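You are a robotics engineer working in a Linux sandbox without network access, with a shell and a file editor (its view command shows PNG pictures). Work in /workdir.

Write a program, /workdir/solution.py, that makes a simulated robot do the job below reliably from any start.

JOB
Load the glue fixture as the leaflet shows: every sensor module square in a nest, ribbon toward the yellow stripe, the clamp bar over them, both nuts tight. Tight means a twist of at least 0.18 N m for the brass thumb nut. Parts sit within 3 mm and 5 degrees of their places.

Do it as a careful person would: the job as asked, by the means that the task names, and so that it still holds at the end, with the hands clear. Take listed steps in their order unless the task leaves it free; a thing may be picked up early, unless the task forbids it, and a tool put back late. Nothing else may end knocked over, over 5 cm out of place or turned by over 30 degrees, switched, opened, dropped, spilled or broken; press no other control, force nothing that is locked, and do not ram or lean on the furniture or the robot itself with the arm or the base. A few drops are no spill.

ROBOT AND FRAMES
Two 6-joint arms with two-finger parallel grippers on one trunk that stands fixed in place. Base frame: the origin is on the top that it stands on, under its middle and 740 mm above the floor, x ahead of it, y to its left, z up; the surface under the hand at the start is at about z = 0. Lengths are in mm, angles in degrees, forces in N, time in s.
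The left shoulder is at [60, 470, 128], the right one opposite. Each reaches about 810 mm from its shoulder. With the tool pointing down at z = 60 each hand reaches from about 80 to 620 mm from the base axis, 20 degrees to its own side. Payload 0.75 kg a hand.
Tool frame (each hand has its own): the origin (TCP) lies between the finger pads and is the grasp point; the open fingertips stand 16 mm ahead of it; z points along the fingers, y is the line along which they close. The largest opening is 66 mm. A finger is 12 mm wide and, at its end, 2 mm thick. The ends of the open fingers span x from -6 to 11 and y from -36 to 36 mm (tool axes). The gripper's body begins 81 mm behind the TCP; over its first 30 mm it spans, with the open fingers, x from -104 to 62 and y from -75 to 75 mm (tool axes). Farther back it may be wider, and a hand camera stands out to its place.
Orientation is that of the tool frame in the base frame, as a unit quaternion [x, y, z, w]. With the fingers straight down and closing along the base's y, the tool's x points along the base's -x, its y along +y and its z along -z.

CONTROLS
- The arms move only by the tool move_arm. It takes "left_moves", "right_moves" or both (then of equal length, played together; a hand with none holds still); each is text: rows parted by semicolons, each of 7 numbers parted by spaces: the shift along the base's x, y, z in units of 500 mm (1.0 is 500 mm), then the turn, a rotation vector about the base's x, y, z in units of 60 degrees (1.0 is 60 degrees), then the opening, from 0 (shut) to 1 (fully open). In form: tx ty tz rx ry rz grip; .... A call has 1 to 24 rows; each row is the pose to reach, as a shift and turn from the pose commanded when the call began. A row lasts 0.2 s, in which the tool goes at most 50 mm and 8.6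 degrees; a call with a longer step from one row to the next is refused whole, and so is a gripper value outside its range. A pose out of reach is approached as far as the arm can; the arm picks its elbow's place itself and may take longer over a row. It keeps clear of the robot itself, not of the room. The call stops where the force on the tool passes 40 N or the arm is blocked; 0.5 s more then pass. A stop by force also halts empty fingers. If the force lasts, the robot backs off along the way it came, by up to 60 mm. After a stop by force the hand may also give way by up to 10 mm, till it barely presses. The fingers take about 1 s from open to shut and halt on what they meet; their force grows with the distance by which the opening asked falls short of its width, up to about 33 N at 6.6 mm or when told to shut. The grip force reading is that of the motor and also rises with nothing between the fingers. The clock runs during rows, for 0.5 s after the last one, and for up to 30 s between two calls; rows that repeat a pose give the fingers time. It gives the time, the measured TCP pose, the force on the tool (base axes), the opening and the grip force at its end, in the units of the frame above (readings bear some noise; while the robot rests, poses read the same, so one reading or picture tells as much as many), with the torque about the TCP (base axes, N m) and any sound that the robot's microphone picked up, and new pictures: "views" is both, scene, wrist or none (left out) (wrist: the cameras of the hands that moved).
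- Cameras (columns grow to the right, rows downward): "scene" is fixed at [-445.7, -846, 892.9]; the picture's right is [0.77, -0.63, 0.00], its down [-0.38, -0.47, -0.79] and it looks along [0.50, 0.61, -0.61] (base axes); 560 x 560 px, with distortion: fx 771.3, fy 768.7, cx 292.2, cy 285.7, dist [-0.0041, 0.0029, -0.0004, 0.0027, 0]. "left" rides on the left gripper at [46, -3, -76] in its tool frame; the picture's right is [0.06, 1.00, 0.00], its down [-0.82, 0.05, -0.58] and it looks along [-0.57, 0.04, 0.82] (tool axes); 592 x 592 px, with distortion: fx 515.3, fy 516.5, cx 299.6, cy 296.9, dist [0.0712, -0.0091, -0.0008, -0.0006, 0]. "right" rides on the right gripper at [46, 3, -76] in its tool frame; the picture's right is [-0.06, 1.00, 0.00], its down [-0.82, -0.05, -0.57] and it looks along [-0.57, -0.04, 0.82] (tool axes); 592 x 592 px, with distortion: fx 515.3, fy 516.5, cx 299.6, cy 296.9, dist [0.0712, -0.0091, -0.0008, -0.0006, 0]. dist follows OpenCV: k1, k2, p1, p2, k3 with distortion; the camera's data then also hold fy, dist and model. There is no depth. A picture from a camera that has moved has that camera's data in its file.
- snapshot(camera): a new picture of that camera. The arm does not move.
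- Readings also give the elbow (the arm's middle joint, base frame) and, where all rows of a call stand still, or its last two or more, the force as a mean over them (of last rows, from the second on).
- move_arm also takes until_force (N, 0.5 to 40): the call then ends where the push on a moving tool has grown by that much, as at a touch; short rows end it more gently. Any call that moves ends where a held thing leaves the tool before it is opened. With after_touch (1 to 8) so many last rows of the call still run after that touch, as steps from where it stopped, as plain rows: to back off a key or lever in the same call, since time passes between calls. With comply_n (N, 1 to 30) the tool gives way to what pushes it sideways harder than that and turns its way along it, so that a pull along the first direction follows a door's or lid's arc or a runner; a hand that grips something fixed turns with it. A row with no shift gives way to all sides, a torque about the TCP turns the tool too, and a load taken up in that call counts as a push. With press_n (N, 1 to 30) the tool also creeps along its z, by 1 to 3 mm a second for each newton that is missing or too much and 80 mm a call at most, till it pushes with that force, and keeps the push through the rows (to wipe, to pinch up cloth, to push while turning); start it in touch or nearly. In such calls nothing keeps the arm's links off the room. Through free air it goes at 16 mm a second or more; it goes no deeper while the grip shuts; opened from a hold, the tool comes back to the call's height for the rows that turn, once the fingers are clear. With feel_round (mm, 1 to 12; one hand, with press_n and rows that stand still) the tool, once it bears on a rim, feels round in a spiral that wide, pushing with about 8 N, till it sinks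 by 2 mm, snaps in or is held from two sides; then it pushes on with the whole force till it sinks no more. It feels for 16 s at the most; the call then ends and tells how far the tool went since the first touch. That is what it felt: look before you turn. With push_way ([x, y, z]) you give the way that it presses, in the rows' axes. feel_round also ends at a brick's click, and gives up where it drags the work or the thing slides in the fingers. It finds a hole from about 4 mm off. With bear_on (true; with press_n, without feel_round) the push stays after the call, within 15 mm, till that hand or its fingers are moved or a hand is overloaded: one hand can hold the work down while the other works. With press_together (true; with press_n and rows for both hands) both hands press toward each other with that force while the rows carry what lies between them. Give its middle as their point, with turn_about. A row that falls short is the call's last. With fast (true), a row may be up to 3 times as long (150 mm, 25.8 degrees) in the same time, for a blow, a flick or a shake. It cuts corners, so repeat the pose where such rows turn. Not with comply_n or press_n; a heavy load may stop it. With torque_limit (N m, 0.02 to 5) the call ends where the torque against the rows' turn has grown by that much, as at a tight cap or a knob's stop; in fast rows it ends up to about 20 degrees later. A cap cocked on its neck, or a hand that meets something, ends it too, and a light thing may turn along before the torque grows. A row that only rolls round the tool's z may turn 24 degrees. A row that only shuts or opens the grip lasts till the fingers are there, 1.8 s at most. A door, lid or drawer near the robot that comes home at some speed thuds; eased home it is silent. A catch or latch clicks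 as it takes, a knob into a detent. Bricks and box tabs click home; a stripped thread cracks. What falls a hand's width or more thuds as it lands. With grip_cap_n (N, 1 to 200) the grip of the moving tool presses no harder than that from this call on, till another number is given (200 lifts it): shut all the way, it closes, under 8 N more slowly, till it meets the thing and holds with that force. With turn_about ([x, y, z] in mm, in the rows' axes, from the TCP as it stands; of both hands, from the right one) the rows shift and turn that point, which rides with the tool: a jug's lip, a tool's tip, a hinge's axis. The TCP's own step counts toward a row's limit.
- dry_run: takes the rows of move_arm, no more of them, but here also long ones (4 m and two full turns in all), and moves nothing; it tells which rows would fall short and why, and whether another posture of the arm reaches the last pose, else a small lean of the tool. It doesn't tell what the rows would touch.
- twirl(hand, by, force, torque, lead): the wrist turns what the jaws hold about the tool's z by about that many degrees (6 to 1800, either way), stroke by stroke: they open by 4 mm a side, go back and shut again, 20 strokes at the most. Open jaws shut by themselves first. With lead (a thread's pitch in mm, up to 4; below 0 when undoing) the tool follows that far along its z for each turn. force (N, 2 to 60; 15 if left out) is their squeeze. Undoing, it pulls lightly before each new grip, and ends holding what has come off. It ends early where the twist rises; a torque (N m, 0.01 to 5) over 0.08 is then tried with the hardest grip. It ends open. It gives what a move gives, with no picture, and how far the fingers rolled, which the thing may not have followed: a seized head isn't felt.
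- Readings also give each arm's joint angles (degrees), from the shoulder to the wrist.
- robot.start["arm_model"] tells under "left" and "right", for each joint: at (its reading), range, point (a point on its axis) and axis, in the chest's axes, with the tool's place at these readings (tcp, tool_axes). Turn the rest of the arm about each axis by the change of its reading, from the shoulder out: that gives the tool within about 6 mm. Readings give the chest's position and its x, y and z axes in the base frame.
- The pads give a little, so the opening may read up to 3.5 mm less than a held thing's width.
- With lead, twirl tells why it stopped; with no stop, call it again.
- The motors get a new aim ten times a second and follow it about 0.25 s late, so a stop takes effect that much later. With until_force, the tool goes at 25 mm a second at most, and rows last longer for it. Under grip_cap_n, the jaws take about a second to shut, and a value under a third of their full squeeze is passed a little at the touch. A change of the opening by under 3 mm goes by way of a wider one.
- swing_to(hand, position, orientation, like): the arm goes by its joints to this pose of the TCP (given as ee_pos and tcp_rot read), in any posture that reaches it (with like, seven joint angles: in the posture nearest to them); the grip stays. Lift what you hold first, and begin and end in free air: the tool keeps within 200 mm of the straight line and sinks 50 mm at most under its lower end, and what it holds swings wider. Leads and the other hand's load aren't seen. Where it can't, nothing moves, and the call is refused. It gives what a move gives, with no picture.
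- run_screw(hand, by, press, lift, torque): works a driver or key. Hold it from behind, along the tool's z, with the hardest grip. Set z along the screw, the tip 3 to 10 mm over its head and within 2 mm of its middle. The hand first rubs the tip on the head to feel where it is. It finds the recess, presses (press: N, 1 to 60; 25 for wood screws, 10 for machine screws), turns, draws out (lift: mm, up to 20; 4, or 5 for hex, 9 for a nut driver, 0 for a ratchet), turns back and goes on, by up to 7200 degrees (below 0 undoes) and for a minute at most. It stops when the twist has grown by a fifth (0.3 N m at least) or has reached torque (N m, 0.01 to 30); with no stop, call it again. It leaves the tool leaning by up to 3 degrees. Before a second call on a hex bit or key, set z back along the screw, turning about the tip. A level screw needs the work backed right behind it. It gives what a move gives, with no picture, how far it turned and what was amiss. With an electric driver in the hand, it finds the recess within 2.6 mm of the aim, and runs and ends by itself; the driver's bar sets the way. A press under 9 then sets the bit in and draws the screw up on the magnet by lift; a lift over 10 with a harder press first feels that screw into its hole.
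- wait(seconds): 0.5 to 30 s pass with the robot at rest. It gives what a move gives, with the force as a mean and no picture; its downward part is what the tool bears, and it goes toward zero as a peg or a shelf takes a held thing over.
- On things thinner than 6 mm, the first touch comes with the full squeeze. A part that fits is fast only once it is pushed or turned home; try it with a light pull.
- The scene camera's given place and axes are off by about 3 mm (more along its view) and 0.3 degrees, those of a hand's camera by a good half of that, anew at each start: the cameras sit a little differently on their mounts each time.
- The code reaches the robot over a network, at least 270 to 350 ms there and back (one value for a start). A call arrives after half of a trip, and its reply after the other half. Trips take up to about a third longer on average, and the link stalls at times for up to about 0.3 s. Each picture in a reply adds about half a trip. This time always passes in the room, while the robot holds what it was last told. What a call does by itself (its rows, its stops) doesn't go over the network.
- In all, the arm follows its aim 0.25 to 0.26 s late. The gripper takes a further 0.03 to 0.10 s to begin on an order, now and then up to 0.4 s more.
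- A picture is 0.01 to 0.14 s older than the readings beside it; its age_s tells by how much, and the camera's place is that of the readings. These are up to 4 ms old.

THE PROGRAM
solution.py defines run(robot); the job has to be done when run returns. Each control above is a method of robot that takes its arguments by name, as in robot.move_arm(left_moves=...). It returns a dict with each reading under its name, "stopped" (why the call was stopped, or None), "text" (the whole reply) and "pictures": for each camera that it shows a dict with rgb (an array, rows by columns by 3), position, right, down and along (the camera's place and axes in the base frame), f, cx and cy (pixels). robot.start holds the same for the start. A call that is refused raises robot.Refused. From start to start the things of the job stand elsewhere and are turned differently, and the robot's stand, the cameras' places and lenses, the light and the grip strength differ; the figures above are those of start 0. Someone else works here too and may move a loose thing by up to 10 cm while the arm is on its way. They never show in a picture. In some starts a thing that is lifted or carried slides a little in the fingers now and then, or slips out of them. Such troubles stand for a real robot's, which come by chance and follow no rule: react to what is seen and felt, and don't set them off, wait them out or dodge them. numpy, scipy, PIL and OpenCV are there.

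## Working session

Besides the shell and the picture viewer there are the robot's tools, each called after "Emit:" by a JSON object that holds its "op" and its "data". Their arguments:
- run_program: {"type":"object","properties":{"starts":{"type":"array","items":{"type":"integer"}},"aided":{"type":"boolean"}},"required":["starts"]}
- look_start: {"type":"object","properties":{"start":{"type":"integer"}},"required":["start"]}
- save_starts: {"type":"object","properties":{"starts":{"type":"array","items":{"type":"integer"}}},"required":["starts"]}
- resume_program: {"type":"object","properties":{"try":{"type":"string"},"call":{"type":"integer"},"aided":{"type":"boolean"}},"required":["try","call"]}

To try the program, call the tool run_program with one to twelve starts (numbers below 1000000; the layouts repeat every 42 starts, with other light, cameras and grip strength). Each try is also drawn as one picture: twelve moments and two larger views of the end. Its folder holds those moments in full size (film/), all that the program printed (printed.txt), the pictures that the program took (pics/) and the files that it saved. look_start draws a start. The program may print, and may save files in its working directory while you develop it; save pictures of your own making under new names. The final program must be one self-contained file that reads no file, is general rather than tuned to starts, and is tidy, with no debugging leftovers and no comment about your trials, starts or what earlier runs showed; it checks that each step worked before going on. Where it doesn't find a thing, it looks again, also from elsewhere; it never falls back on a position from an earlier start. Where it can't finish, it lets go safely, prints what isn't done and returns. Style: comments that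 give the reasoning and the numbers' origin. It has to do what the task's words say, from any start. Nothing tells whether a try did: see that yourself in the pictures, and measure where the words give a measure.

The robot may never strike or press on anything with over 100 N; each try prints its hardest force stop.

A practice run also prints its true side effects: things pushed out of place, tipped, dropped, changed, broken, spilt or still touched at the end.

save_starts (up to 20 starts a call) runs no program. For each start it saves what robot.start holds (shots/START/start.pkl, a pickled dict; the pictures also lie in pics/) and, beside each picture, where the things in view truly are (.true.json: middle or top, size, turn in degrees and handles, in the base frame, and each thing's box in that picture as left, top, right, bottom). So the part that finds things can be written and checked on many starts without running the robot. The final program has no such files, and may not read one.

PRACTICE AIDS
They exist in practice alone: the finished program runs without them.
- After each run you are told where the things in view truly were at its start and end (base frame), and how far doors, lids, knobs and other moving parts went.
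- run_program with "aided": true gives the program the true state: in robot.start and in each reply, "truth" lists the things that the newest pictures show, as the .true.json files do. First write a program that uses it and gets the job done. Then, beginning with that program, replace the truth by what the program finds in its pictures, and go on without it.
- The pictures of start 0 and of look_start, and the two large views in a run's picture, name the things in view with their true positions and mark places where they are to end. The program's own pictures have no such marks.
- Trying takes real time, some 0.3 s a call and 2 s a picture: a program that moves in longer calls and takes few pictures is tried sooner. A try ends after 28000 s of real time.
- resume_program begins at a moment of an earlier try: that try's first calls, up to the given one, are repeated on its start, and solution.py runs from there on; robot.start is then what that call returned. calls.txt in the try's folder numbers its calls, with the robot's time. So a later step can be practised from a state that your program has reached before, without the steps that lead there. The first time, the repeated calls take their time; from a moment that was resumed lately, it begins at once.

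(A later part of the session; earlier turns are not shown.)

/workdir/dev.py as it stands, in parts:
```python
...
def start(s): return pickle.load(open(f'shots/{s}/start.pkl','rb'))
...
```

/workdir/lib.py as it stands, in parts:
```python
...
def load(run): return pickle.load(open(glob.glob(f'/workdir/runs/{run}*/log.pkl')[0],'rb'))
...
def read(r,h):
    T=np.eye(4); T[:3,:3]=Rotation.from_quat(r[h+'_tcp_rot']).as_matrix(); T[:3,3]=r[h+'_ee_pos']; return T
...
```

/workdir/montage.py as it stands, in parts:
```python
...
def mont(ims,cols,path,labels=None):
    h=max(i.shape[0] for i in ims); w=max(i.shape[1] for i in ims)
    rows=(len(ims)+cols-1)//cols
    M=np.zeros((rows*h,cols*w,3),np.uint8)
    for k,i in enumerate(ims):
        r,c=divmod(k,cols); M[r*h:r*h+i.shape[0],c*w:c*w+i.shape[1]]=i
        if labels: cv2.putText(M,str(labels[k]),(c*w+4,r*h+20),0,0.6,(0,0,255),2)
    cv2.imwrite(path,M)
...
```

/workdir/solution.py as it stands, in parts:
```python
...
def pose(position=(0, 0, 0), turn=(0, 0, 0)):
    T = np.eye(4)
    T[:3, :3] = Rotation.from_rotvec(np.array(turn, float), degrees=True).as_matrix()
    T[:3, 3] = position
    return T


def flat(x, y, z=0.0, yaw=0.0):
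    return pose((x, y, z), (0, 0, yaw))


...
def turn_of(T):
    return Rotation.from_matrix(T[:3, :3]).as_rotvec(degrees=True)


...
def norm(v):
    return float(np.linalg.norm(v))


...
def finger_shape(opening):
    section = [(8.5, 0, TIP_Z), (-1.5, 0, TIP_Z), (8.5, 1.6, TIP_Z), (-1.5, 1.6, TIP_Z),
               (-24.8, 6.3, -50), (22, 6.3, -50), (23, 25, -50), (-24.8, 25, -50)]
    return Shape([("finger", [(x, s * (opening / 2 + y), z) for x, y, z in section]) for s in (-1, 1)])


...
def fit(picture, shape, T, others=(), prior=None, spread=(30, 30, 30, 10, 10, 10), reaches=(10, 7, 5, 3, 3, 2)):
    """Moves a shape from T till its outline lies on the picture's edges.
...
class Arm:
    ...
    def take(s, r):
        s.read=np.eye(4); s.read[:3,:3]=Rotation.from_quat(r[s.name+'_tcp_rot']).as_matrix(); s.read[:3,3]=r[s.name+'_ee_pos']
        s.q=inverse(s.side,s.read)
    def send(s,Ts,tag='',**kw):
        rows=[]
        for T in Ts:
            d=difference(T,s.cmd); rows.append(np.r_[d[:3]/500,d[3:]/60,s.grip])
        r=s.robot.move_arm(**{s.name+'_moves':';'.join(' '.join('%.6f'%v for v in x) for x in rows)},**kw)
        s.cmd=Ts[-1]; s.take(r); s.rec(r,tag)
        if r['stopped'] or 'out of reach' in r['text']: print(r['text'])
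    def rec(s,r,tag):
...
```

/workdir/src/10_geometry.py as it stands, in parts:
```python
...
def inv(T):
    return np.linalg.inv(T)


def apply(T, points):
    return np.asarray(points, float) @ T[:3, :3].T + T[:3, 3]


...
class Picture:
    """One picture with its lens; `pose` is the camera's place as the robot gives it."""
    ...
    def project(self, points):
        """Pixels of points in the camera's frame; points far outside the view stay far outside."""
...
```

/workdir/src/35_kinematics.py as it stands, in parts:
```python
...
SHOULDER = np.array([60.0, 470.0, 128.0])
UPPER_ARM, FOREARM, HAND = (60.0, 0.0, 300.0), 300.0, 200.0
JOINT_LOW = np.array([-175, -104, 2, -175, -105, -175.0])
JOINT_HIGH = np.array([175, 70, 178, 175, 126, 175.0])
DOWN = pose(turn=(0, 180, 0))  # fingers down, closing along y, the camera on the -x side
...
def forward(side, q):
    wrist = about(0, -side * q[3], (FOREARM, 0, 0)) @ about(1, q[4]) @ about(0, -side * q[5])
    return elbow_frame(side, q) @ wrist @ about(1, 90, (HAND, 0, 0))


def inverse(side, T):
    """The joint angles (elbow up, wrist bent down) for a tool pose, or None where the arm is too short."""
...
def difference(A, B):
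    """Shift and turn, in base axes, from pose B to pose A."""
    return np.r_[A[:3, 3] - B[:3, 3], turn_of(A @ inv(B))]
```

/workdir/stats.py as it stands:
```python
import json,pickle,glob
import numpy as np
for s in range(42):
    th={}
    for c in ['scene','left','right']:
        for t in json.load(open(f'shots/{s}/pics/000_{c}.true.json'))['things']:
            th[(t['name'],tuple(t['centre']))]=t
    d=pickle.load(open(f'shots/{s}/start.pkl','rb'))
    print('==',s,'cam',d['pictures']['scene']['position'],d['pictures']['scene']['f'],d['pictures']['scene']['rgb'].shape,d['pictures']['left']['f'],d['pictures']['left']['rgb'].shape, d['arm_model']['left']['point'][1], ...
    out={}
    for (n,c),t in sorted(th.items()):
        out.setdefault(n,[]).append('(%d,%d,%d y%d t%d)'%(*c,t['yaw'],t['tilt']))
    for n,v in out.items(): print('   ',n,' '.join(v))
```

```bash
cd /workdir && cat montage.py && python stats.py | cut -c1-260 && cat > t8.py <<'E'
from lib import *
ims=[]
for s in (28,37):
    L=pickle.load(open(f'runs/007_start{s}/log.pkl','rb'))
    for r in L[1:]:
        for k,p in r.get('pictures',{}).items():
            if k!='scene' and r['tag'] in('survey','fix'): ims.append(cv2.resize(p['rgb'][...,::-1],(360,360),interpolation=cv2.INTER_AREA))
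    ims=ims[:len(ims)-1] 
rows=[np.hstack(ims[i:i+5]) for i in range(0,20,5)]
cv2.imwrite('m.png',np.vstack(rows))
E
python t8.py
```

```text
import sys,cv2,pickle,numpy as np
def mont(ims,cols,path,labels=None):
    h=max(i.shape[0] for i in ims); w=max(i.shape[1] for i in ims)
    rows=(len(ims)+cols-1)//cols
    M=np.zeros((rows*h,cols*w,3),np.uint8)
    for k,i in enumerate(ims):
        r,c=divmod(k,cols); M[r*h:r*h+i.shape[0],c*w:c*w+i.shape[1]]=i
        if labels: cv2.putText(M,str(labels[k]),(c*w+4,r*h+20),0,0.6,(0,0,255),2)
    cv2.imwrite(path,M)
if __name__=='__main__':
    cam=sys.argv[1]; ss=[int(a) for a in sys.argv[2:]]
    mont([pickle.load(open(f'shots/{s}/start.pkl','rb'))['pictures'][cam]['rgb'][...,::-1] for s in ss],3,'m.png',ss)
== 0 cam [-445.7 -846.   892.9] 771.3 (560, 560, 3) 515.3 (592, 592, 3) [60.0, 470.0, 0.0] [0.1, 0.1, 128.0]
    blue carrier tray (260,335,4 y-90 t0)
    brass thumb nut (369,-101,8 y11 t0) (399,-199,8 y-47 t0)
    clamp bar (139,-277,4 y-52 t0)
    leaflet (580,61,133 y-88 t0)
    sensor module (262,24,33 y-81 t0) (372,141,14 y147 t0) (387,274,14 y154 t0) (411,350,14 y154 t0)
== 1 cam [-304.  -741.   713.3] 487.0 (560, 560, 3) 515.3 (592, 592, 3) [60.0, 470.0, 0.0] [0.1, 0.1, 127.9]
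    blue carrier tray (260,335,4 y-90 t0)
    brass thumb nut (153,-69,8 y136 t0) (352,-17,8 y-31 t0)
    clamp bar (322,-333,4 y-122 t0)
    leaflet (532,80,133 y-92 t0)
    sensor module (85,283,14 y-159 t0) (174,166,14 y-152 t0) (260,6,33 y-82 t10) (408,351,14 y-130 t0)
== 2 cam [-143.9   79.5 1448.5] 771.3 (560, 560, 3) 515.3 (592, 592, 3) [60.0, 470.0, 0.0] [-0.1, 0.1, 127.9]
    blue carrier tray (260,235,4 y-90 t0)
    brass thumb nut (179,-239,8 y-40 t0) (439,-73,8 y-99 t0)
    clamp bar (353,-317,4 y-116 t0)
    leaflet (570,-10,133 y-90 t0)
    sensor module (262,-76,33 y-81 t0) (355,-114,14 y90 t0) (375,18,14 y-121 t0)
== 3 cam [-588.1 -655.2 1129.2] 687.4 (560, 560, 3) 515.3 (592, 592, 3) [60.0, 470.0, 0.0] [-0.1, -0.1, 128.1]
    blue carrier tray (210,385,4 y-90 t0)
    brass thumb nut (118,-96,8 y-93 t0) (372,-163,8 y0 t0)
    clamp bar (229,-323,4 y108 t0)
    leaflet (495,200,133 y-97 t0)
    sensor module (70,246,14 y-90 t0) (210,83,32 y-80 t9) (304,150,14 y56 t0) (326,24,14 y54 t0)
== 4 cam [-236.1 -909.9 1202.1] 771.3 (560, 560, 3) 515.3 (592, 592, 3) [60.0, 470.0, 0.0] [0.1, 0.1, 128.1]
    blue carrier tray (260,235,4 y-90 t0)
    brass thumb nut (143,-255,8 y-77 t0) (293,-303,8 y-42 t0)
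    clamp bar (237,-478,4 y-60 t0)
    leaflet (527,-8,133 y-87 t0)
    sensor module (149,121,14 y120 t0) (262,-76,33 y-81 t0) (369,217,14 y-47 t0) (378,343,14 y-103 t0)
== 5 cam [-118.4  535.9 1004.8] 718.0 (560, 560, 3) 515.3 (592, 592, 3) [60.0, 470.0, 0.0] [-0.0, 0.2, 128.0]
    blue carrier tray (260,135,4 y-90 t0)
    brass thumb nut (101,-301,8 y160 t0) (109,-207,8 y72 t0)
    clamp bar (385,-313,4 y90 t0)
    leaflet (539,-131,133 y-90 t0)
    sensor module (124,-22,14 y104 t0) (156,-149,14 y160 t0) (262,-176,33 y-81 t0) (337,260,14 y176 t0)
== 6 cam [-515.7  370.3  661.2] 452.7 (560, 560, 3) 515.3 (592, 592, 3) [60.0, 470.0, 0.0] [0.1, -0.2, 127.8]
    blue carrier tray (210,285,4 y-90 t0)
    brass thumb nut (179,-206,8 y105 t0) (318,-154,8 y-146 t0)
    clamp bar (79,-304,4 y-161 t0)
    leaflet (495,21,133 y-78 t0)
    sensor module (209,-19,33 y-78 t0) (304,292,14 y-99 t0) (313,54,14 y-69 t0) (315,207,14 y129 t0)
== 7 cam [-198.6 -325.9  898.6] 613.8 (560, 560, 3) 515.3 (592, 592, 3) [60.0, 470.0, 0.0] [-0.1, 0.0, 128.1]
    blue carrier tray (260,335,4 y-90 t0)
    brass thumb nut (136,-114,8 y-10 t0) (355,-52,8 y9 t0)
    clamp bar (297,-258,4 y81 t0)
    leaflet (546,-61,133 y-97 t0)
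    sensor module (103,150,14 y-99 t0) (262,24,33 y-81 t0) (343,71,14 y164 t0) (379,374,14 y126 t0)
== 8 cam [-730.3 -860.8 1236. ] 771.3 (560, 560, 3) 515.3 (592, 592, 3) [60.0, 470.0, 0.0] [0.0, 0.0, 128.1]
    blue carrier tray (210,385,4 y-90 t0)
    brass thumb nut (44,89,8 y133 t0) (166,-254,8 y-39 t0)
    clamp bar (278,-261,4 y-89 t0)
    leaflet (496,-37,133 y-109 t0)
    sensor module (54,243,14 y65 t0) (211,82,32 y-85 t9) (279,2,14 y158 t0) (367,269,14 y89 t0)
== 9 cam [-345.1 -417.5 1027.4] 608.8 (560, 560, 3) 515.3 (592, 592, 3) [60.0, 470.0, 0.0] [0.0, -0.0, 128.0]
    blue carrier tray (210,185,4 y-90 t0)
    brass thumb nut (87,-187,8 y112 t0) (218,-393,8 y174 t0)
    clamp bar (284,-415,4 y-86 t0)
    sensor module (90,61,14 y62 t0) (210,-99,33 y-82 t0) (292,-152,14 y47 t0) (305,5,14 y71 t0)
== 10 cam [-216.4  257.8  942.8] 708.1 (560, 560, 3) 515.3 (592, 592, 3) [60.0, 470.0, 0.0] [0.0, 0.1, 127.9]
    blue carrier tray (185,262,4 y-70 t0)
    brass thumb nut (149,-119,8 y-54 t0) (232,-300,8 y-117 t0)
    clamp bar (307,-403,4 y-91 t0)
    leaflet (564,-44,133 y-82 t0)
    sensor module (262,-76,33 y-81 t0) (273,187,14 y-70 t0) (315,299,14 y41 t0) (396,126,14 y-32 t0)
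== 11 cam [-274.5  771.5 1235.5] 771.3 (560, 560, 3) 515.3 (592, 592, 3) [60.0, 470.0, 0.0] [0.1, 0.2, 128.0]
    blue carrier tray (260,185,4 y-90 t0)
    brass thumb nut (149,-296,8 y-65 t0) (253,-286,8 y-105 t0)
    clamp bar (357,-409,4 y-14 t0)
    leaflet (529,-48,133 y-91 t0)
    sensor module (155,205,14 y-127 t0) (262,-126,33 y-81 t0) (352,5,14 y-11 t0) (404,216,14 y-114 t0)
== 12 cam [ -56.4 -367.9  993.8] 622.2 (560, 560, 3) 515.3 (592, 592, 3) [60.0, 470.0, 0.0] [0.0, 0.1, 128.0]
    blue carrier tray (260,435,4 y-90 t0)
    brass thumb nut (163,-186,8 y-161 t0) (200,-77,8 y-8 t0)
    clamp bar (409,-113,4 y-80 t0)
    leaflet (576,165,133 y-89 t0)
    sensor module (89,199,14 y179 t0) (155,174,14 y66 t0) (262,124,33 y-81 t0) (283,585,14 y-20 t0)
== 13 cam [-625.6 -835.5  828.3] 667.8 (560, 560, 3) 515.3 (592, 592, 3) [60.0, 470.0, 0.0] [0.2, 0.1, 127.9]
    blue carrier tray (210,385,4 y-90 t0)
    brass thumb nut (59,-129,8 y162 t0) (348,7,8 y-55 t0)
    clamp bar (341,-221,4 y-74 t0)
    leaflet (520,113,133 y-93 t0)
    sensor module (59,278,14 y41 t0) (212,74,33 y-81 t0) (320,133,14 y3 t0) (349,424,14 y138 t0)
== 14 cam [-154.2 -504.1  997. ] 534.1 (560, 560, 3) 515.3 (592, 592, 3) [60.0, 470.0, 0.0] [-0.1, 0.1, 128.0]
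    blue carrier tray (160,285,4 y-90 t0)
    brass thumb nut (75,-322,8 y-40 t0) (109,-193,8 y20 t0)
    clamp bar (250,-327,4 y-80 t0)
    leaflet (477,-60,133 y-90 t0)
    sensor module (68,181,14 y-178 t0) (162,-26,33 y-81 t0) (274,-42,14 y74 t0) (298,312,14 y-10 t0)
== 15 cam [-616.9  469.1  878. ] 771.3 (560, 560, 3) 515.3 (592, 592, 3) [60.0, 470.0, 0.0] [-0.1, -0.0, 128.0]
    blue carrier tray (260,335,4 y-90 t0)
    brass thumb nut (241,-372,8 y170 t0) (254,-182,8 y26 t0)
    clamp bar (372,-143,4 y76 t0)
    leaflet (584,57,133 y-81 t0)
    sensor module (147,-23,14 y156 t0) (262,24,33 y-81 t0) (352,182,14 y90 t0) (390,119,14 y-157 t0)
== 16 cam [-295.   645.6 1341.1] 742.3 (560, 560, 3) 515.3 (592, 592, 3) [60.0, 470.0, 0.0] [0.1, -0.0, 127.9]
    blue carrier tray (210,185,4 y-90 t0)
    brass thumb nut (131,-288,8 y84 t0) (295,-269,8 y173 t0)
    clamp bar (355,-443,4 y-127 t0)
    sensor module (69,160,14 y166 t0) (118,-36,14 y-180 t0) (212,-142,33 y-80 t11) (301,80,14 y-2 t0)
== 17 cam [-592.7  513.7 1033.3] 638.5 (560, 560, 3) 515.3 (592, 592, 3) [60.0, 470.0, 0.0] [-0.0, 0.1, 127.9]
    blue carrier tray (260,335,4 y-90 t0)
    brass thumb nut (116,-317,8 y-61 t0) (408,-3,8 y143 t0)
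    clamp bar (327,-221,4 y66 t0)
    leaflet (573,-1,133 y-80 t0)
    sensor module (135,121,14 y-130 t0) (142,195,14 y170 t0) (262,24,33 y-81 t0) (361,298,14 y-91 t0)
== 18 cam [  -26.8 -1030.7   744.8] 626.6 (560, 560, 3) 515.3 (592, 592, 3) [60.0, 470.0, 0.0] [-0.2, 0.0, 127.9]
    brass thumb nut (277,-324,8 y99 t0) (329,-59,8 y69 t0)
    clamp bar (350,-560,4 y-88 t0)
    leaflet (551,-251,133 y-90 t0)
    sensor module (134,-119,14 y178 t0) (262,-176,33 y-81 t0) (367,124,14 y32 t0) (394,-28,14 y48 t0)
== 19 cam [ -469.9 -1015.1   843.2] 712.2 (560, 560, 3) 515.3 (592, 592, 3) [60.0, 470.0, 0.0] [0.2, 0.1, 127.8]
    blue carrier tray (210,235,4 y-90 t0)
    brass thumb nut (360,-56,8 y-78 t0) (414,-433,8 y145 t0)
    clamp bar (112,-204,4 y112 t0)
    leaflet (506,-145,133 y-86 t0)
    sensor module (131,127,14 y-54 t0) (212,-76,33 y-81 t0) (308,170,14 y-140 t0) (317,114,14 y6 t0)
== 20 cam [-383.9 -738.6  726.8] 636.2 (560, 560, 3) 515.3 (592, 592, 3) [60.0, 470.0, 0.0] [0.2, 0.0, 127.9]
    blue carrier tray (210,235,4 y-90 t0)
    brass thumb nut (57,-314,8 y164 t0) (167,-300,8 y167 t0)
    clamp bar (357,-367,4 y-46 t0)
    leaflet (469,2,133 y-82 t0)
    sensor module (212,-76,33 y-81 t0) (261,377,14 y-10 t0) (298,179,14 y172 t0) (400,270,14 y111 t0)
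== 21 cam [-178.1  466.6  914. ] 584.5 (560, 560, 3) 515.3 (592, 592, 3) [60.0, 470.0, 0.0] [-0.2, -0.0, 127.9]
    blue carrier tray (210,285,4 y-90 t0)
    brass thumb nut (154,-238,8 y10 t0) (308,-252,8 y125 t0)
    clamp bar (261,-351,4 y-166 t0)
    leaflet (493,47,133 y-87 t0)
    sensor module (55,73,14 y175 t0) (76,273,14 y138 t0) (209,-33,33 y-83 t10) (323,49,14 y-78 t0)
== 22 cam [-234.4  544.9  918.4] 553.2 (560, 560, 3) 515.3 (592, 592, 3) [60.0, 470.0, 0.0] [0.0, -0.1, 128.0]
    blue carrier tray (210,285,4 y-90 t0)
    brass thumb nut (329,-16,8 y126 t0) (363,-312,8 y-108 t0)
    clamp bar (139,-212,4 y24 t0)
    leaflet (523,52,133 y-100 t0)
    sensor module (-3,345,14 y-110 t0) (73,51,14 y-123 t0) (210,-15,33 y-86 t11) (304,53,14 y43 t0)
== 23 cam [-265.4  800.3 1165.5] 708.7 (560, 560, 3) 515.3 (592, 592, 3) [60.0, 470.0, 0.0] [0.0, -0.2, 128.0]
    blue carrier tray (260,185,4 y-90 t0)
    brass thumb nut (159,-228,8 y12 t0) (449,-319,8 y-41 t0)
    clamp bar (286,-422,4 y-108 t0)
    sensor module (155,77,14 y71 t0) (262,-126,33 y-81 t0) (352,-4,14 y57 t0) (354,178,14 y-15 t0)
== 24 cam [-297.2 -599.6  808.4] 643.7 (560, 560, 3) 515.3 (592, 592, 3) [60.0, 470.0, 0.0] [0.1, -0.0, 128.0]
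    blue carrier tray (160,235,4 y-90 t0)
    brass thumb nut (-26,-299,8 y88 t0) (264,-86,8 y115 t0)
    clamp bar (201,-351,4 y-100 t0)
    leaflet (444,4,133 y-88 t0)
    sensor module (127,358,14 y-34 t0) (162,-76,33 y-81 t0) (257,102,14 y95 t0) (313,281,14 y123 t0)
== 25 cam [ -498.2 -1073.4   849.3] 771.3 (560, 560, 3) 515.3 (592, 592, 3) [60.0, 470.0, 0.0] [-0.1, -0.1, 128.2]
    blue carrier tray (210,185,4 y-90 t0)
    brass thumb nut (23,-287,8 y14 t0) (448,-449,8 y-76 t0)
    clamp bar (323,-257,4 y-87 t0)
    leaflet (498,-170,133 y-82 t0)
    sensor module (212,-126,33 y-81 t0) (319,130,14 y-14 t0) (321,1,14 y46 t0) (366,347,14 y-150 t0)
== 26 cam [-363.7  701.2 1483.7] 771.3 (560, 560, 3) 515.3 (592, 592, 3) [60.0, 470.0, 0.0] [-0.2, 0.0, 127.8]
    blue carrier tray (260,235,4 y-90 t0)
    brass thumb nut (51,-129,8 y-97 t0) (362,-306,8 y41 t0)
    clamp bar (244,-474,4 y-75 t0)
    leaflet (559,-138,133 y-91 t0)
    sensor module (186,102,14 y-57 t0) (259,-83,32 y-83 t10) (388,10,14 y155 t0) (390,121,14 y136 t0)
== 27 cam [-283.5 -910.3  908. ] 771.3 (560, 560, 3) 515.3 (592, 592, 3) [60.0, 470.0, 0.0] [-0.1, 0.2, 128.1]
    blue carrier tray (210,385,4 y-90 t0)
    brass thumb nut (50,-168,8 y92 t0) (319,-47,8 y29 t0)
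    clamp bar (318,-237,4 y88 t0)
    leaflet (493,50,133 y-84 t0)
    sensor module (211,540,14 y-87 t0) (212,74,33 y-81 t0) (311,312,14 y38 t0) (331,175,14 y-34 t0)
== 28 cam [-327.1 -522.3  824.7] 739.4 (560, 560, 3) 515.3 (592, 592, 3) [60.0, 470.0, 0.0] [0.0, 0.1, 127.9]
    blue carrier tray (110,285,4 y-90 t0)
    brass thumb nut (25,-276,8 y19 t0) (207,3,8 y-66 t0)
    clamp bar (215,-182,4 y90 t0)
    leaflet (402,44,133 y-100 t0)
    sensor module (112,-26,33 y-81 t0) (196,190,14 y133 t0) (200,124,14 y-42 t0) (263,316,14 y-37 t0)
== 29 cam [-150.6 -712.6 1231.9] 754.2 (560, 560, 3) 515.3 (592, 592, 3) [60.0, 470.0, 0.0] [-0.0, -0.1, 128.0]
    blue carrier tray (260,335,4 y-90 t0)
    brass thumb nut (97,-8,8 y-130 t0) (351,58,8 y-84 t0)
    clamp bar (243,-319,4 y51 t0)
    leaflet (564,59,133 y-76 t0)
    sensor module (94,169,14 y-47 t0) (261,30,33 y-84 t0) (335,115,14 y167 t0) (412,389,14 y-41 t0)
== 30 cam [-799.2  927.7  986.3] 771.3 (560, 560, 3) 515.3 (592, 592, 3) [60.0, 470.0, 0.0] [0.0, 0.1, 128.0]
    blue carrier tray (379,268,4 y-77 t0)
    brass thumb nut (338,-8,8 y147 t0)
    clamp bar (163,-355,4 y-174 t0)
    leaflet (563,-79,133 y-88 t0)
    sensor module (260,-84,33 y-80 t10) (327,-215,14 y-106 t0) (327,210,14 y-57 t0) (389,-14,14 y68 t0)
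== 31 cam [-656.1 -737.  1016. ] 680.7 (560, 560, 3) 515.3 (592, 592, 3) [60.0, 470.0, 0.0] [-0.1, 0.3, 128.0]
    blue carrier tray (263,322,4 y-67 t0)
    brass thumb nut (59,-137,8 y-113 t0) (164,-344,8 y10 t0)
    clamp bar (342,-312,4 y-137 t0)
    leaflet (491,31,133 y-92 t0)
    sensor module (102,247,14 y90 t0) (211,430,14 y-5 t0) (212,-26,33 y-81 t0) (345,-85,14 y60 t0)
== 32 cam [-283.6 -485.6  751.5] 522.2 (560, 560, 3) 515.3 (592, 592, 3) [60.0, 470.0, 0.0] [-0.2, 0.1, 128.1]
    blue carrier tray (210,285,4 y-90 t0)
    brass thumb nut (313,-268,8 y-25 t0) (345,-46,8 y-25 t0)
    clamp bar (104,-217,4 y9 t0)
    leaflet (500,-64,133 y-92 t0)
    sensor module (93,201,14 y-171 t0) (211,-15,33 y-84 t11) (328,34,14 y-74 t0) (360,109,14 y86 t0)
== 33 cam [-566.7 -791.   999.3] 672.7 (560, 560, 3) 515.3 (592, 592, 3) [60.0, 470.0, 0.0] [0.1, 0.2, 127.9]
    blue carrier tray (277,193,4 y-104 t0)
    brass thumb nut (114,-182,8 y62 t0) (336,-145,8 y-121 t0)
    clamp bar (424,-409,4 y-174 t0)
    leaflet (505,-56,133 y-94 t0)
    sensor module (108,96,14 y-160 t0) (198,126,14 y79 t0) (212,-126,33 y-81 t0) (319,-65,14 y79 t0)
== 34 cam [-259.7 -468.6  829.8] 717.9 (560, 560, 3) 515.3 (592, 592, 3) [60.0, 470.0, 0.0] [-0.1, 0.0, 128.0]
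    blue carrier tray (287,283,4 y-94 t0)
    brass thumb nut (381,38,8 y-158 t0) (413,-24,8 y-11 t0)
    clamp bar (183,-303,4 y-70 t0)
    leaflet (574,-68,133 y-93 t0)
    sensor module (89,201,14 y-12 t0) (227,329,14 y-117 t0) (262,-76,33 y-81 t0) (409,113,14 y117 t0)
== 35 cam [-329.7  489.9  740.8] 582.9 (560, 560, 3) 515.3 (592, 592, 3) [60.0, 470.0, 0.0] [0.0, -0.1, 128.0]
    blue carrier tray (260,335,4 y-90 t0)
    brass thumb nut (88,-49,8 y135 t0) (301,-194,8 y54 t0)
    clamp bar (372,-294,4 y-90 t0)
    leaflet (575,40,133 y-79 t0)
    sensor module (83,304,14 y148 t0) (140,265,14 y42 t0) (262,24,33 y-81 t0) (381,41,14 y154 t0)
== 36 cam [-355.8  616.5  890.2] 501.5 (560, 560, 3) 515.3 (592, 592, 3) [60.0, 470.0, 0.0] [0.1, -0.0, 128.1]
    blue carrier tray (260,435,4 y-90 t0)
    brass thumb nut (258,-182,8 y-172 t0) (334,-213,8 y-132 t0)
    clamp bar (98,-82,4 y92 t0)
    sensor module (150,581,14 y92 t0) (262,124,33 y-81 t0) (348,230,14 y-72 t0) (351,425,14 y-13 t0)
== 37 cam [-386.6  809.4  998.2] 771.3 (560, 560, 3) 515.3 (592, 592, 3) [60.0, 470.0, 0.0] [-0.1, 0.1, 128.1]
    blue carrier tray (145,144,4 y-122 t0)
    brass thumb nut (200,-211,8 y155 t0) (244,-376,8 y86 t0)
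    clamp bar (370,-262,4 y88 t0)
    leaflet (536,-17,133 y-91 t0)
    sensor module (69,299,14 y39 t0) (152,45,14 y-126 t0) (262,-76,33 y-81 t0) (385,236,14 y62 t0)
== 38 cam [-153.4  357.3  953.1] 501.1 (560, 560, 3) 515.3 (592, 592, 3) [60.0, 470.0, 0.0] [-0.1, -0.2, 128.0]
    blue carrier tray (260,335,4 y-90 t0)
    brass thumb nut (63,-175,8 y129 t0) (119,-126,8 y-164 t0)
    clamp bar (333,-339,4 y93 t0)
    leaflet (579,59,133 y-101 t0)
    sensor module (175,203,14 y-37 t0) (262,24,33 y-81 t0) (343,222,14 y-69 t0) (354,-37,14 y-166 t0)
== 39 cam [-186.3 -872.2 1226.4] 758.6 (560, 560, 3) 515.3 (592, 592, 3) [60.0, 470.0, 0.0] [0.2, -0.1, 127.9]
    blue carrier tray (260,235,4 y-90 t0)
    brass thumb nut (71,-178,8 y160 t0) (129,-152,8 y124 t0)
    clamp bar (282,-485,4 y147 t0)
    leaflet (572,-28,133 y-75 t0)
    sensor module (117,346,14 y-51 t0) (126,160,14 y-54 t0) (260,-69,33 y-76 t0) (382,57,14 y163 t0)
== 40 cam [ -69.1   73.7 1054.2] 541.8 (560, 560, 3) 515.3 (592, 592, 3) [60.0, 470.0, 0.0] [0.2, -0.2, 128.0]
    blue carrier tray (260,335,4 y-90 t0)
    brass thumb nut (192,-122,8 y35 t0) (391,-61,8 y26 t0)
    clamp bar (305,-305,4 y-155 t0)
    leaflet (574,114,133 y-78 t0)
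    sensor module (141,269,14 y-29 t0) (262,24,33 y-81 t0) (369,316,14 y-139 t0) (400,37,14 y152 t0)
== 41 cam [-383.3  443.6  829.3] 615.0 (560, 560, 3) 515.3 (592, 592, 3) [60.0, 470.0, 0.0] [-0.0, 0.1, 127.9]
    blue carrier tray (260,335,4 y-90 t0)
    brass thumb nut (185,-30,8 y69 t0) (418,23,8 y-102 t0)
    clamp bar (382,-299,4 y59 t0)
    leaflet (576,88,133 y-91 t0)
    sensor module (34,241,14 y26 t0) (260,25,33 y-83 t0) (361,104,14 y53 t0) (433,261,14 y29 t0)
```

View /workdir/m.png

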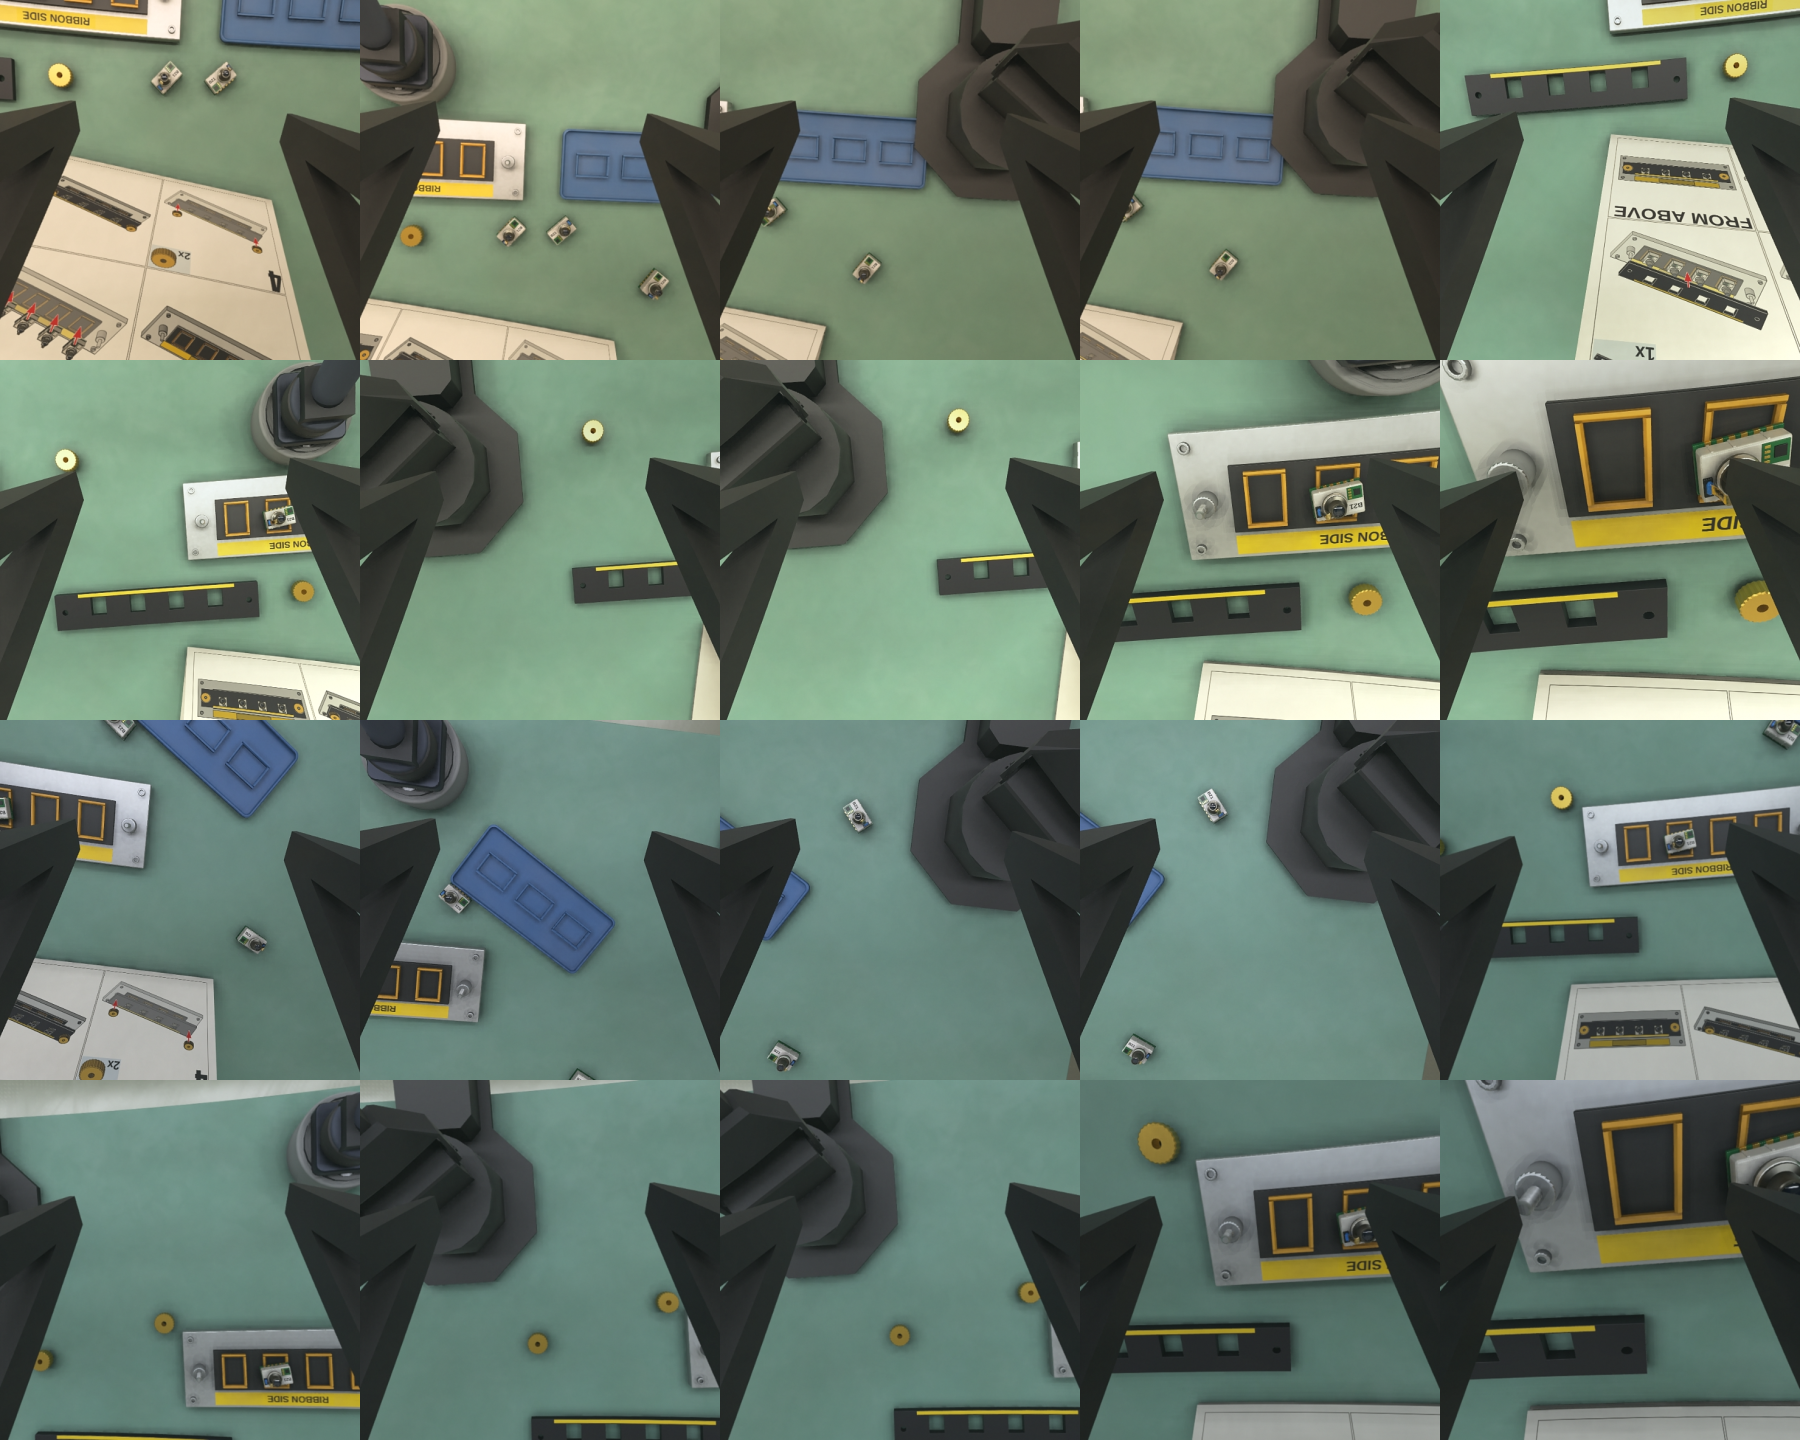

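```bash
cd /workdir && cat > t8.py <<'E'
from lib import *
ims=[]
ss=(1,6,35,20,41,18)
for s in ss:
    p=Picture(start(s)['pictures']['scene']); im=p.rgb[...,::-1].copy()
    for z in range(0,700,100):
        for x,c in ((0,(0,0,255)),(-100,(255,0,0)),(-200,(0,255,255))):
            u=p.project(apply(inv(p.pose),[[x,0,z]]))[0]; cv2.circle(im,tuple(int(v) for v in u),2,c,-1)
    ims.append(im)
mont(ims,3,'m.png',ss)
L=pickle.load(open(f'runs/007_start1/log.pkl','rb'))
print([ (k) for k in L[9]])
E
python t8.py
```

```text
['stopped', 'text', 'taken', 'truth', 'pictures', 'tag']
```

View /workdir/m.png

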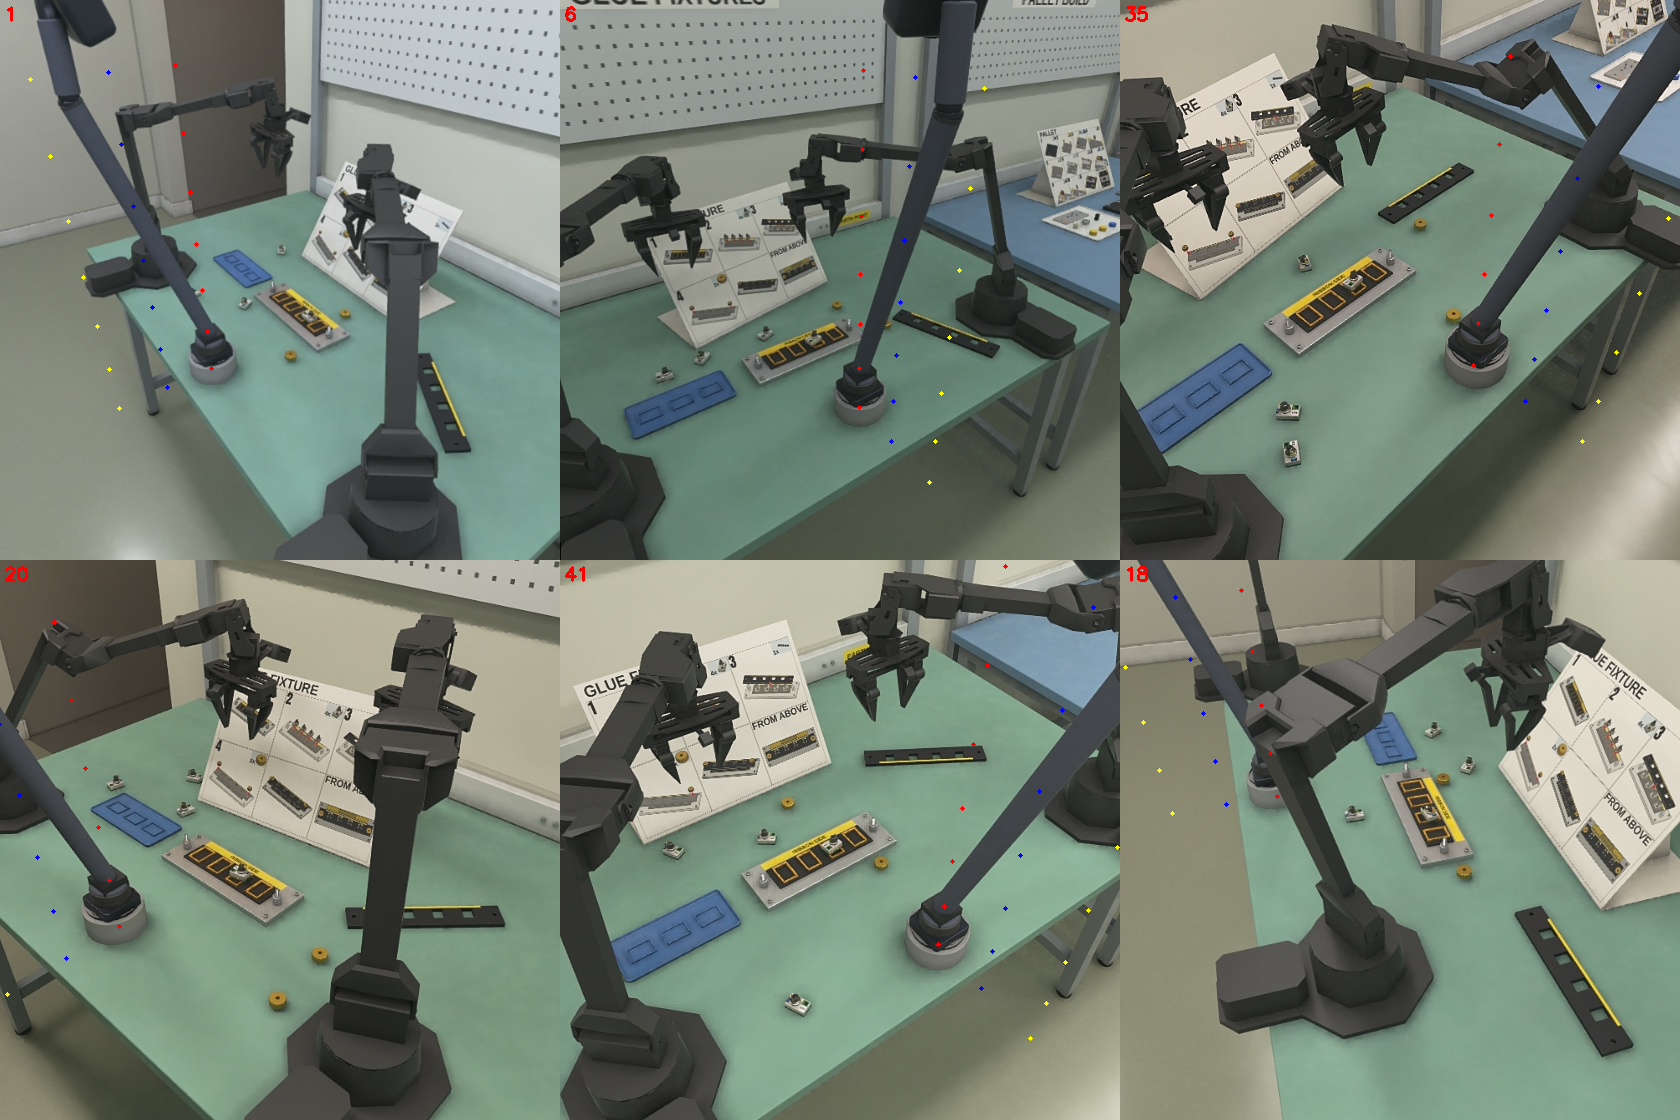

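```bash
cd /workdir && sed -i 's/UPPER_ARM, FOREARM, HAND = (60.0, 0.0, 300.0)/UPPER_ARM, FOREARM, HAND = (59.55, 0.0, 300.0)/' src/35_kinematics.py && cat > src/40_arm.py <<'E'


# ---------------------------------------------------------------- arms
FULL_OPENING = 66.0
# Friction leaves each joint this many degrees behind its command (half the dead band, measured with small steps).
FRICTION = np.array([0.18, 0.7, 0.35, 0.12, 0.08, 0.12])
ROW_SHIFT, ROW_TURN = 36.0, 6.5  # three quarters of what a row may do


class Trouble(Exception):
    """A step did not work; the caller looks again and tries anew."""


def rows_between(A, B):
    d = difference(B, A)
    return max(norm(d[:3]) / ROW_SHIFT, norm(d[3:]) / ROW_TURN)


class Arm:
    """One arm. `joints` and `tool` tell where it truly is: its readings plus the offsets found with the camera."""

    def __init__(self, robot, name):
        self.robot, self.name, self.side = robot, name, 1 if name == "left" else -1
        self.offsets = np.zeros(6)
        self.lead = np.zeros(6)  # how far the command stands ahead of the joints, their sag left aside
        self.opening = FULL_OPENING
        self.note(robot.start)
        # The camera sits a little differently on its mount than it is given, so find the fingers in its picture.
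        picture = Picture(robot.start["pictures"][name])
        self.given_mount = inv(forward(self.side, self.read)) @ picture.pose
        fingers = fit(picture, finger_shape(self.width), inv(self.given_mount), spread=(2, 2, 2, 0.2, 0.2, 0.2),
                      reaches=(25, 15, 8, 4, 3, 2))
        self.mount = inv(fingers.T) if fingers.share > 0.4 else self.given_mount

    def note(self, reply):
        T = np.eye(4)
        T[:3, :3] = Rotation.from_quat(reply[self.name + "_tcp_rot"]).as_matrix()
        T[:3, 3] = reply[self.name + "_ee_pos"]
        self.read, self.width = inverse(self.side, T), reply[self.name + "_width"]
        return reply

    @property
    def joints(self):
        return self.read + self.offsets

    @property
    def tool(self):
        return forward(self.side, self.joints)

    def send(self, commands, **options):
        """Plays joint commands (as read, the lead included) as rows, which count from the last command."""
        origin = forward(self.side, self.read + self.lead)
        rows = [np.r_[difference(forward(self.side, q), origin) / np.repeat((500, 60), 3), self.opening / FULL_OPENING]
                for q in commands]
        text = ";".join(" ".join(f"{v:.5f}" for v in row) for row in rows)
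        reply = self.note(self.robot.move_arm(**{self.name + "_moves": text}, **options))
        self.lead = commands[-1] - self.read
        if reply["stopped"] or "out of reach" in reply["text"]:
            self.lead = np.zeros(6)
            raise Trouble(f"the {self.name} arm was stopped ({reply['stopped'] or 'out of reach'})")

    def follow(self, path, touching=False, pace=1.0):
        """Moves through true joint angles, each joint's command leading by its friction.

        In free air what remains of the lead beyond the friction is sag and is forgotten, so that the next move
        corrects it; in touch it is the push and is kept.
        """
        commands, last, lead = [self.read + self.lead], self.joints, np.clip(self.lead, -FRICTION, FRICTION)
        for q in path:
            moving = np.abs(q - last) > 0.06
            lead, last = np.where(moving, np.sign(q - last) * FRICTION, lead), np.where(moving, q, last)
            commands.append(q - self.offsets + lead)
        poses = [forward(self.side, q) for q in commands]
        length = np.cumsum([0] + [rows_between(a, b) + 1e-6 for a, b in zip(poses, poses[1:])]) / pace
        # Start and end gently: a row covers a third of the usual way, the next two thirds.
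        count = int(np.ceil(length[-1] + 2 * min(length[-1], 1)))
        steps = np.minimum(np.minimum(np.arange(1, count + 1), np.arange(count, 0, -1)), 3)
        marks = np.cumsum(steps) / steps.sum() * length[-1]
        commands = np.array([np.interp(marks, length, column) for column in np.transpose(commands)]).T
        for part in np.array_split(commands, np.ceil(count / 22)):
            self.send(part)
            if not touching:
                self.lead = np.clip(self.lead, -FRICTION, FRICTION)

    def line(self, T):
        """The joint angles along the straight way to a tool pose."""
        here = self.tool
        d = difference(T, here)
        count = int(3 * rows_between(here, T)) + 1
        path = [reach(self.side, pose(here[:3, 3] + t * d[:3], t * d[3:]) @ pose(turn=turn_of(here)), 0)
                for t in np.arange(1, count + 1) / count]
        if any(q is None for q in path):
            raise Trouble(f"the {self.name} arm cannot go straight to {T[:3, 3].round()}")
        return path

    def move(self, T, **options):
        self.follow(self.line(T), **options)

    def set_opening(self, opening):
        self.opening = float(np.clip(opening, 0, FULL_OPENING))
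        self.send([self.read + self.lead])

    def look(self):
        return View(self, self.robot.snapshot(camera=self.name)["pictures"][self.name])
E
cat >> src/35_kinematics.py <<'E'


def reach(side, T, margin=6.0):
    """As inverse, but None also where a joint would come within `margin` degrees of its end or the elbow of straight."""
    q = inverse(side, T)
    fine = q is not None and (q > JOINT_LOW + margin).all() and (q < JOINT_HIGH - margin).all()
    return q if fine and q[2] > 22 + 2 * margin and q[4] > 5 else None
E
cat > exp_survey.py <<'E'

import pickle
LOG=[]
class View(Picture):
    def __init__(s,arm,data):
        super().__init__(data); LOG.append(dict(hand=arm.name,pic=data,read=arm.read,width=arm.width,mount=arm.mount,given=arm.given_mount))
def polar(side,az,r,z,roll=0,lean=0):
    return flat(60,470*side,0,-side*az)@pose((r,0,z),(0,-lean,0))@DOWN@flat(0,0,0,-side*roll)
def run(robot):
    arms=[Arm(robot,h) for h in('left','right')]
    m=[t['centre'] for t in robot.start['truth'] if t['name']=='sensor module' and t['centre'][2]>25][0]
    fx,fy=round((m[0]-10)/50)*50+10,round((m[1]+30)/50)*50
    for a in arms:
        s=a.side; q=a.joints
        a.follow([inverse(s,polar(s,q[0],360,310,-q[5]))])
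    for a in arms:
        s=a.side
        for az in (80,38,-4,-46):
            a.follow([inverse(s,polar(s,az,330,400,-165,40))]); a.look()
    for a in arms:
        s=a.side
        d=np.array([fx-60,470-s*fy]); az=np.degrees(np.arctan2(d[1],d[0])); r=norm(d)
        for rr,z,roll,lean in ((r-40,290,-160,25),(r-170,270,0,0)):
            for k in range(20):
                q=reach(s,polar(s,az,rr-10*k,z,roll,lean+k))
                if q is not None: break
            a.follow([q]); a.look()
        a.follow([inverse(s,polar(s,0,280,300,-60,10))])
    pickle.dump(dict(views=LOG,truth=robot.start['truth'],fixture=(fx,fy)),open('log.pkl','wb'))
E
cat src/[1-4]*.py exp_survey.py > solution.py; python - <<'E'
exec(open('/workdir/solution.py').read())
np.set_printoptions(precision=1,suppress=True)
for s in (1,-1):
    print(inverse(s,polar(s,40,330,400,-165,40)),inverse(s,polar(s,40,360,310,-30)),inverse(s,polar(s,0,280,300,-60,10)))
for r in (575,580,585,590,595): print(r,inverse(1,polar(1,40,r,20)),inverse(1,polar(1,40,r,60)),inverse(1,polar(1,40,r,100)))
E
```

```text
[  40.   -24.5   89.3    0.    75.2 -165. ] [ 40.    2.4  71.1  -0.  106.4 -30. ] [ -0.  -20.1  97.2  -0.   92.9 -60. ]
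[  40.   -24.5   89.3    0.    75.2 -165. ] [ 40.    2.4  71.1  -0.  106.4 -30. ] [  0.  -20.1  97.2  -0.   92.9 -60. ]
575 [40.  53.8 43.3  0.  82.9 -0. ] [40.  52.8 37.5  0.  89.6  0. ] [40.  54.3 26.9  0.  98.7  0. ]
580 [40.  55.7 39.7  0.  84.6 -0. ] [40.  55.1 33.1  0.  91.8  0. ] [ 40.   59.2  17.4   0.  103.4  -0. ]
585 [40.  57.8 35.6  0.  86.6  0. ] [40.  58.  27.6  0.  94.5 -0. ] None
590 [40.  60.3 30.7  0.  89.  -0. ] [40.  62.5 18.6  0.  98.9 -0. ] None
595 [40.  63.6 24.   0.  92.3 -0. ] None None
```

```bash
cd /workdir && python - <<'E'
p='src/40_arm.py'; s=open(p).read()
s=s.replace('''        for q in path:
            moving''','''        for q in subdivided([last, *path], 2.0):
            moving''')
s=s.replace('''class Arm:''','''def subdivided(path, step):
    """The joint angles along a path after its first point, no joint changing by more than `step` at a time."""
    return [a + t * (b - a) for a, b in zip(path, path[1:])
            for t in np.linspace(0, 1, int(np.abs(b - a).max() / step) + 2)[1:]]


class Arm:''')
open(p,'w').write(s)
E
cat src/[1-4]*.py exp_survey.py > solution.py
```

```text
(no output)
```

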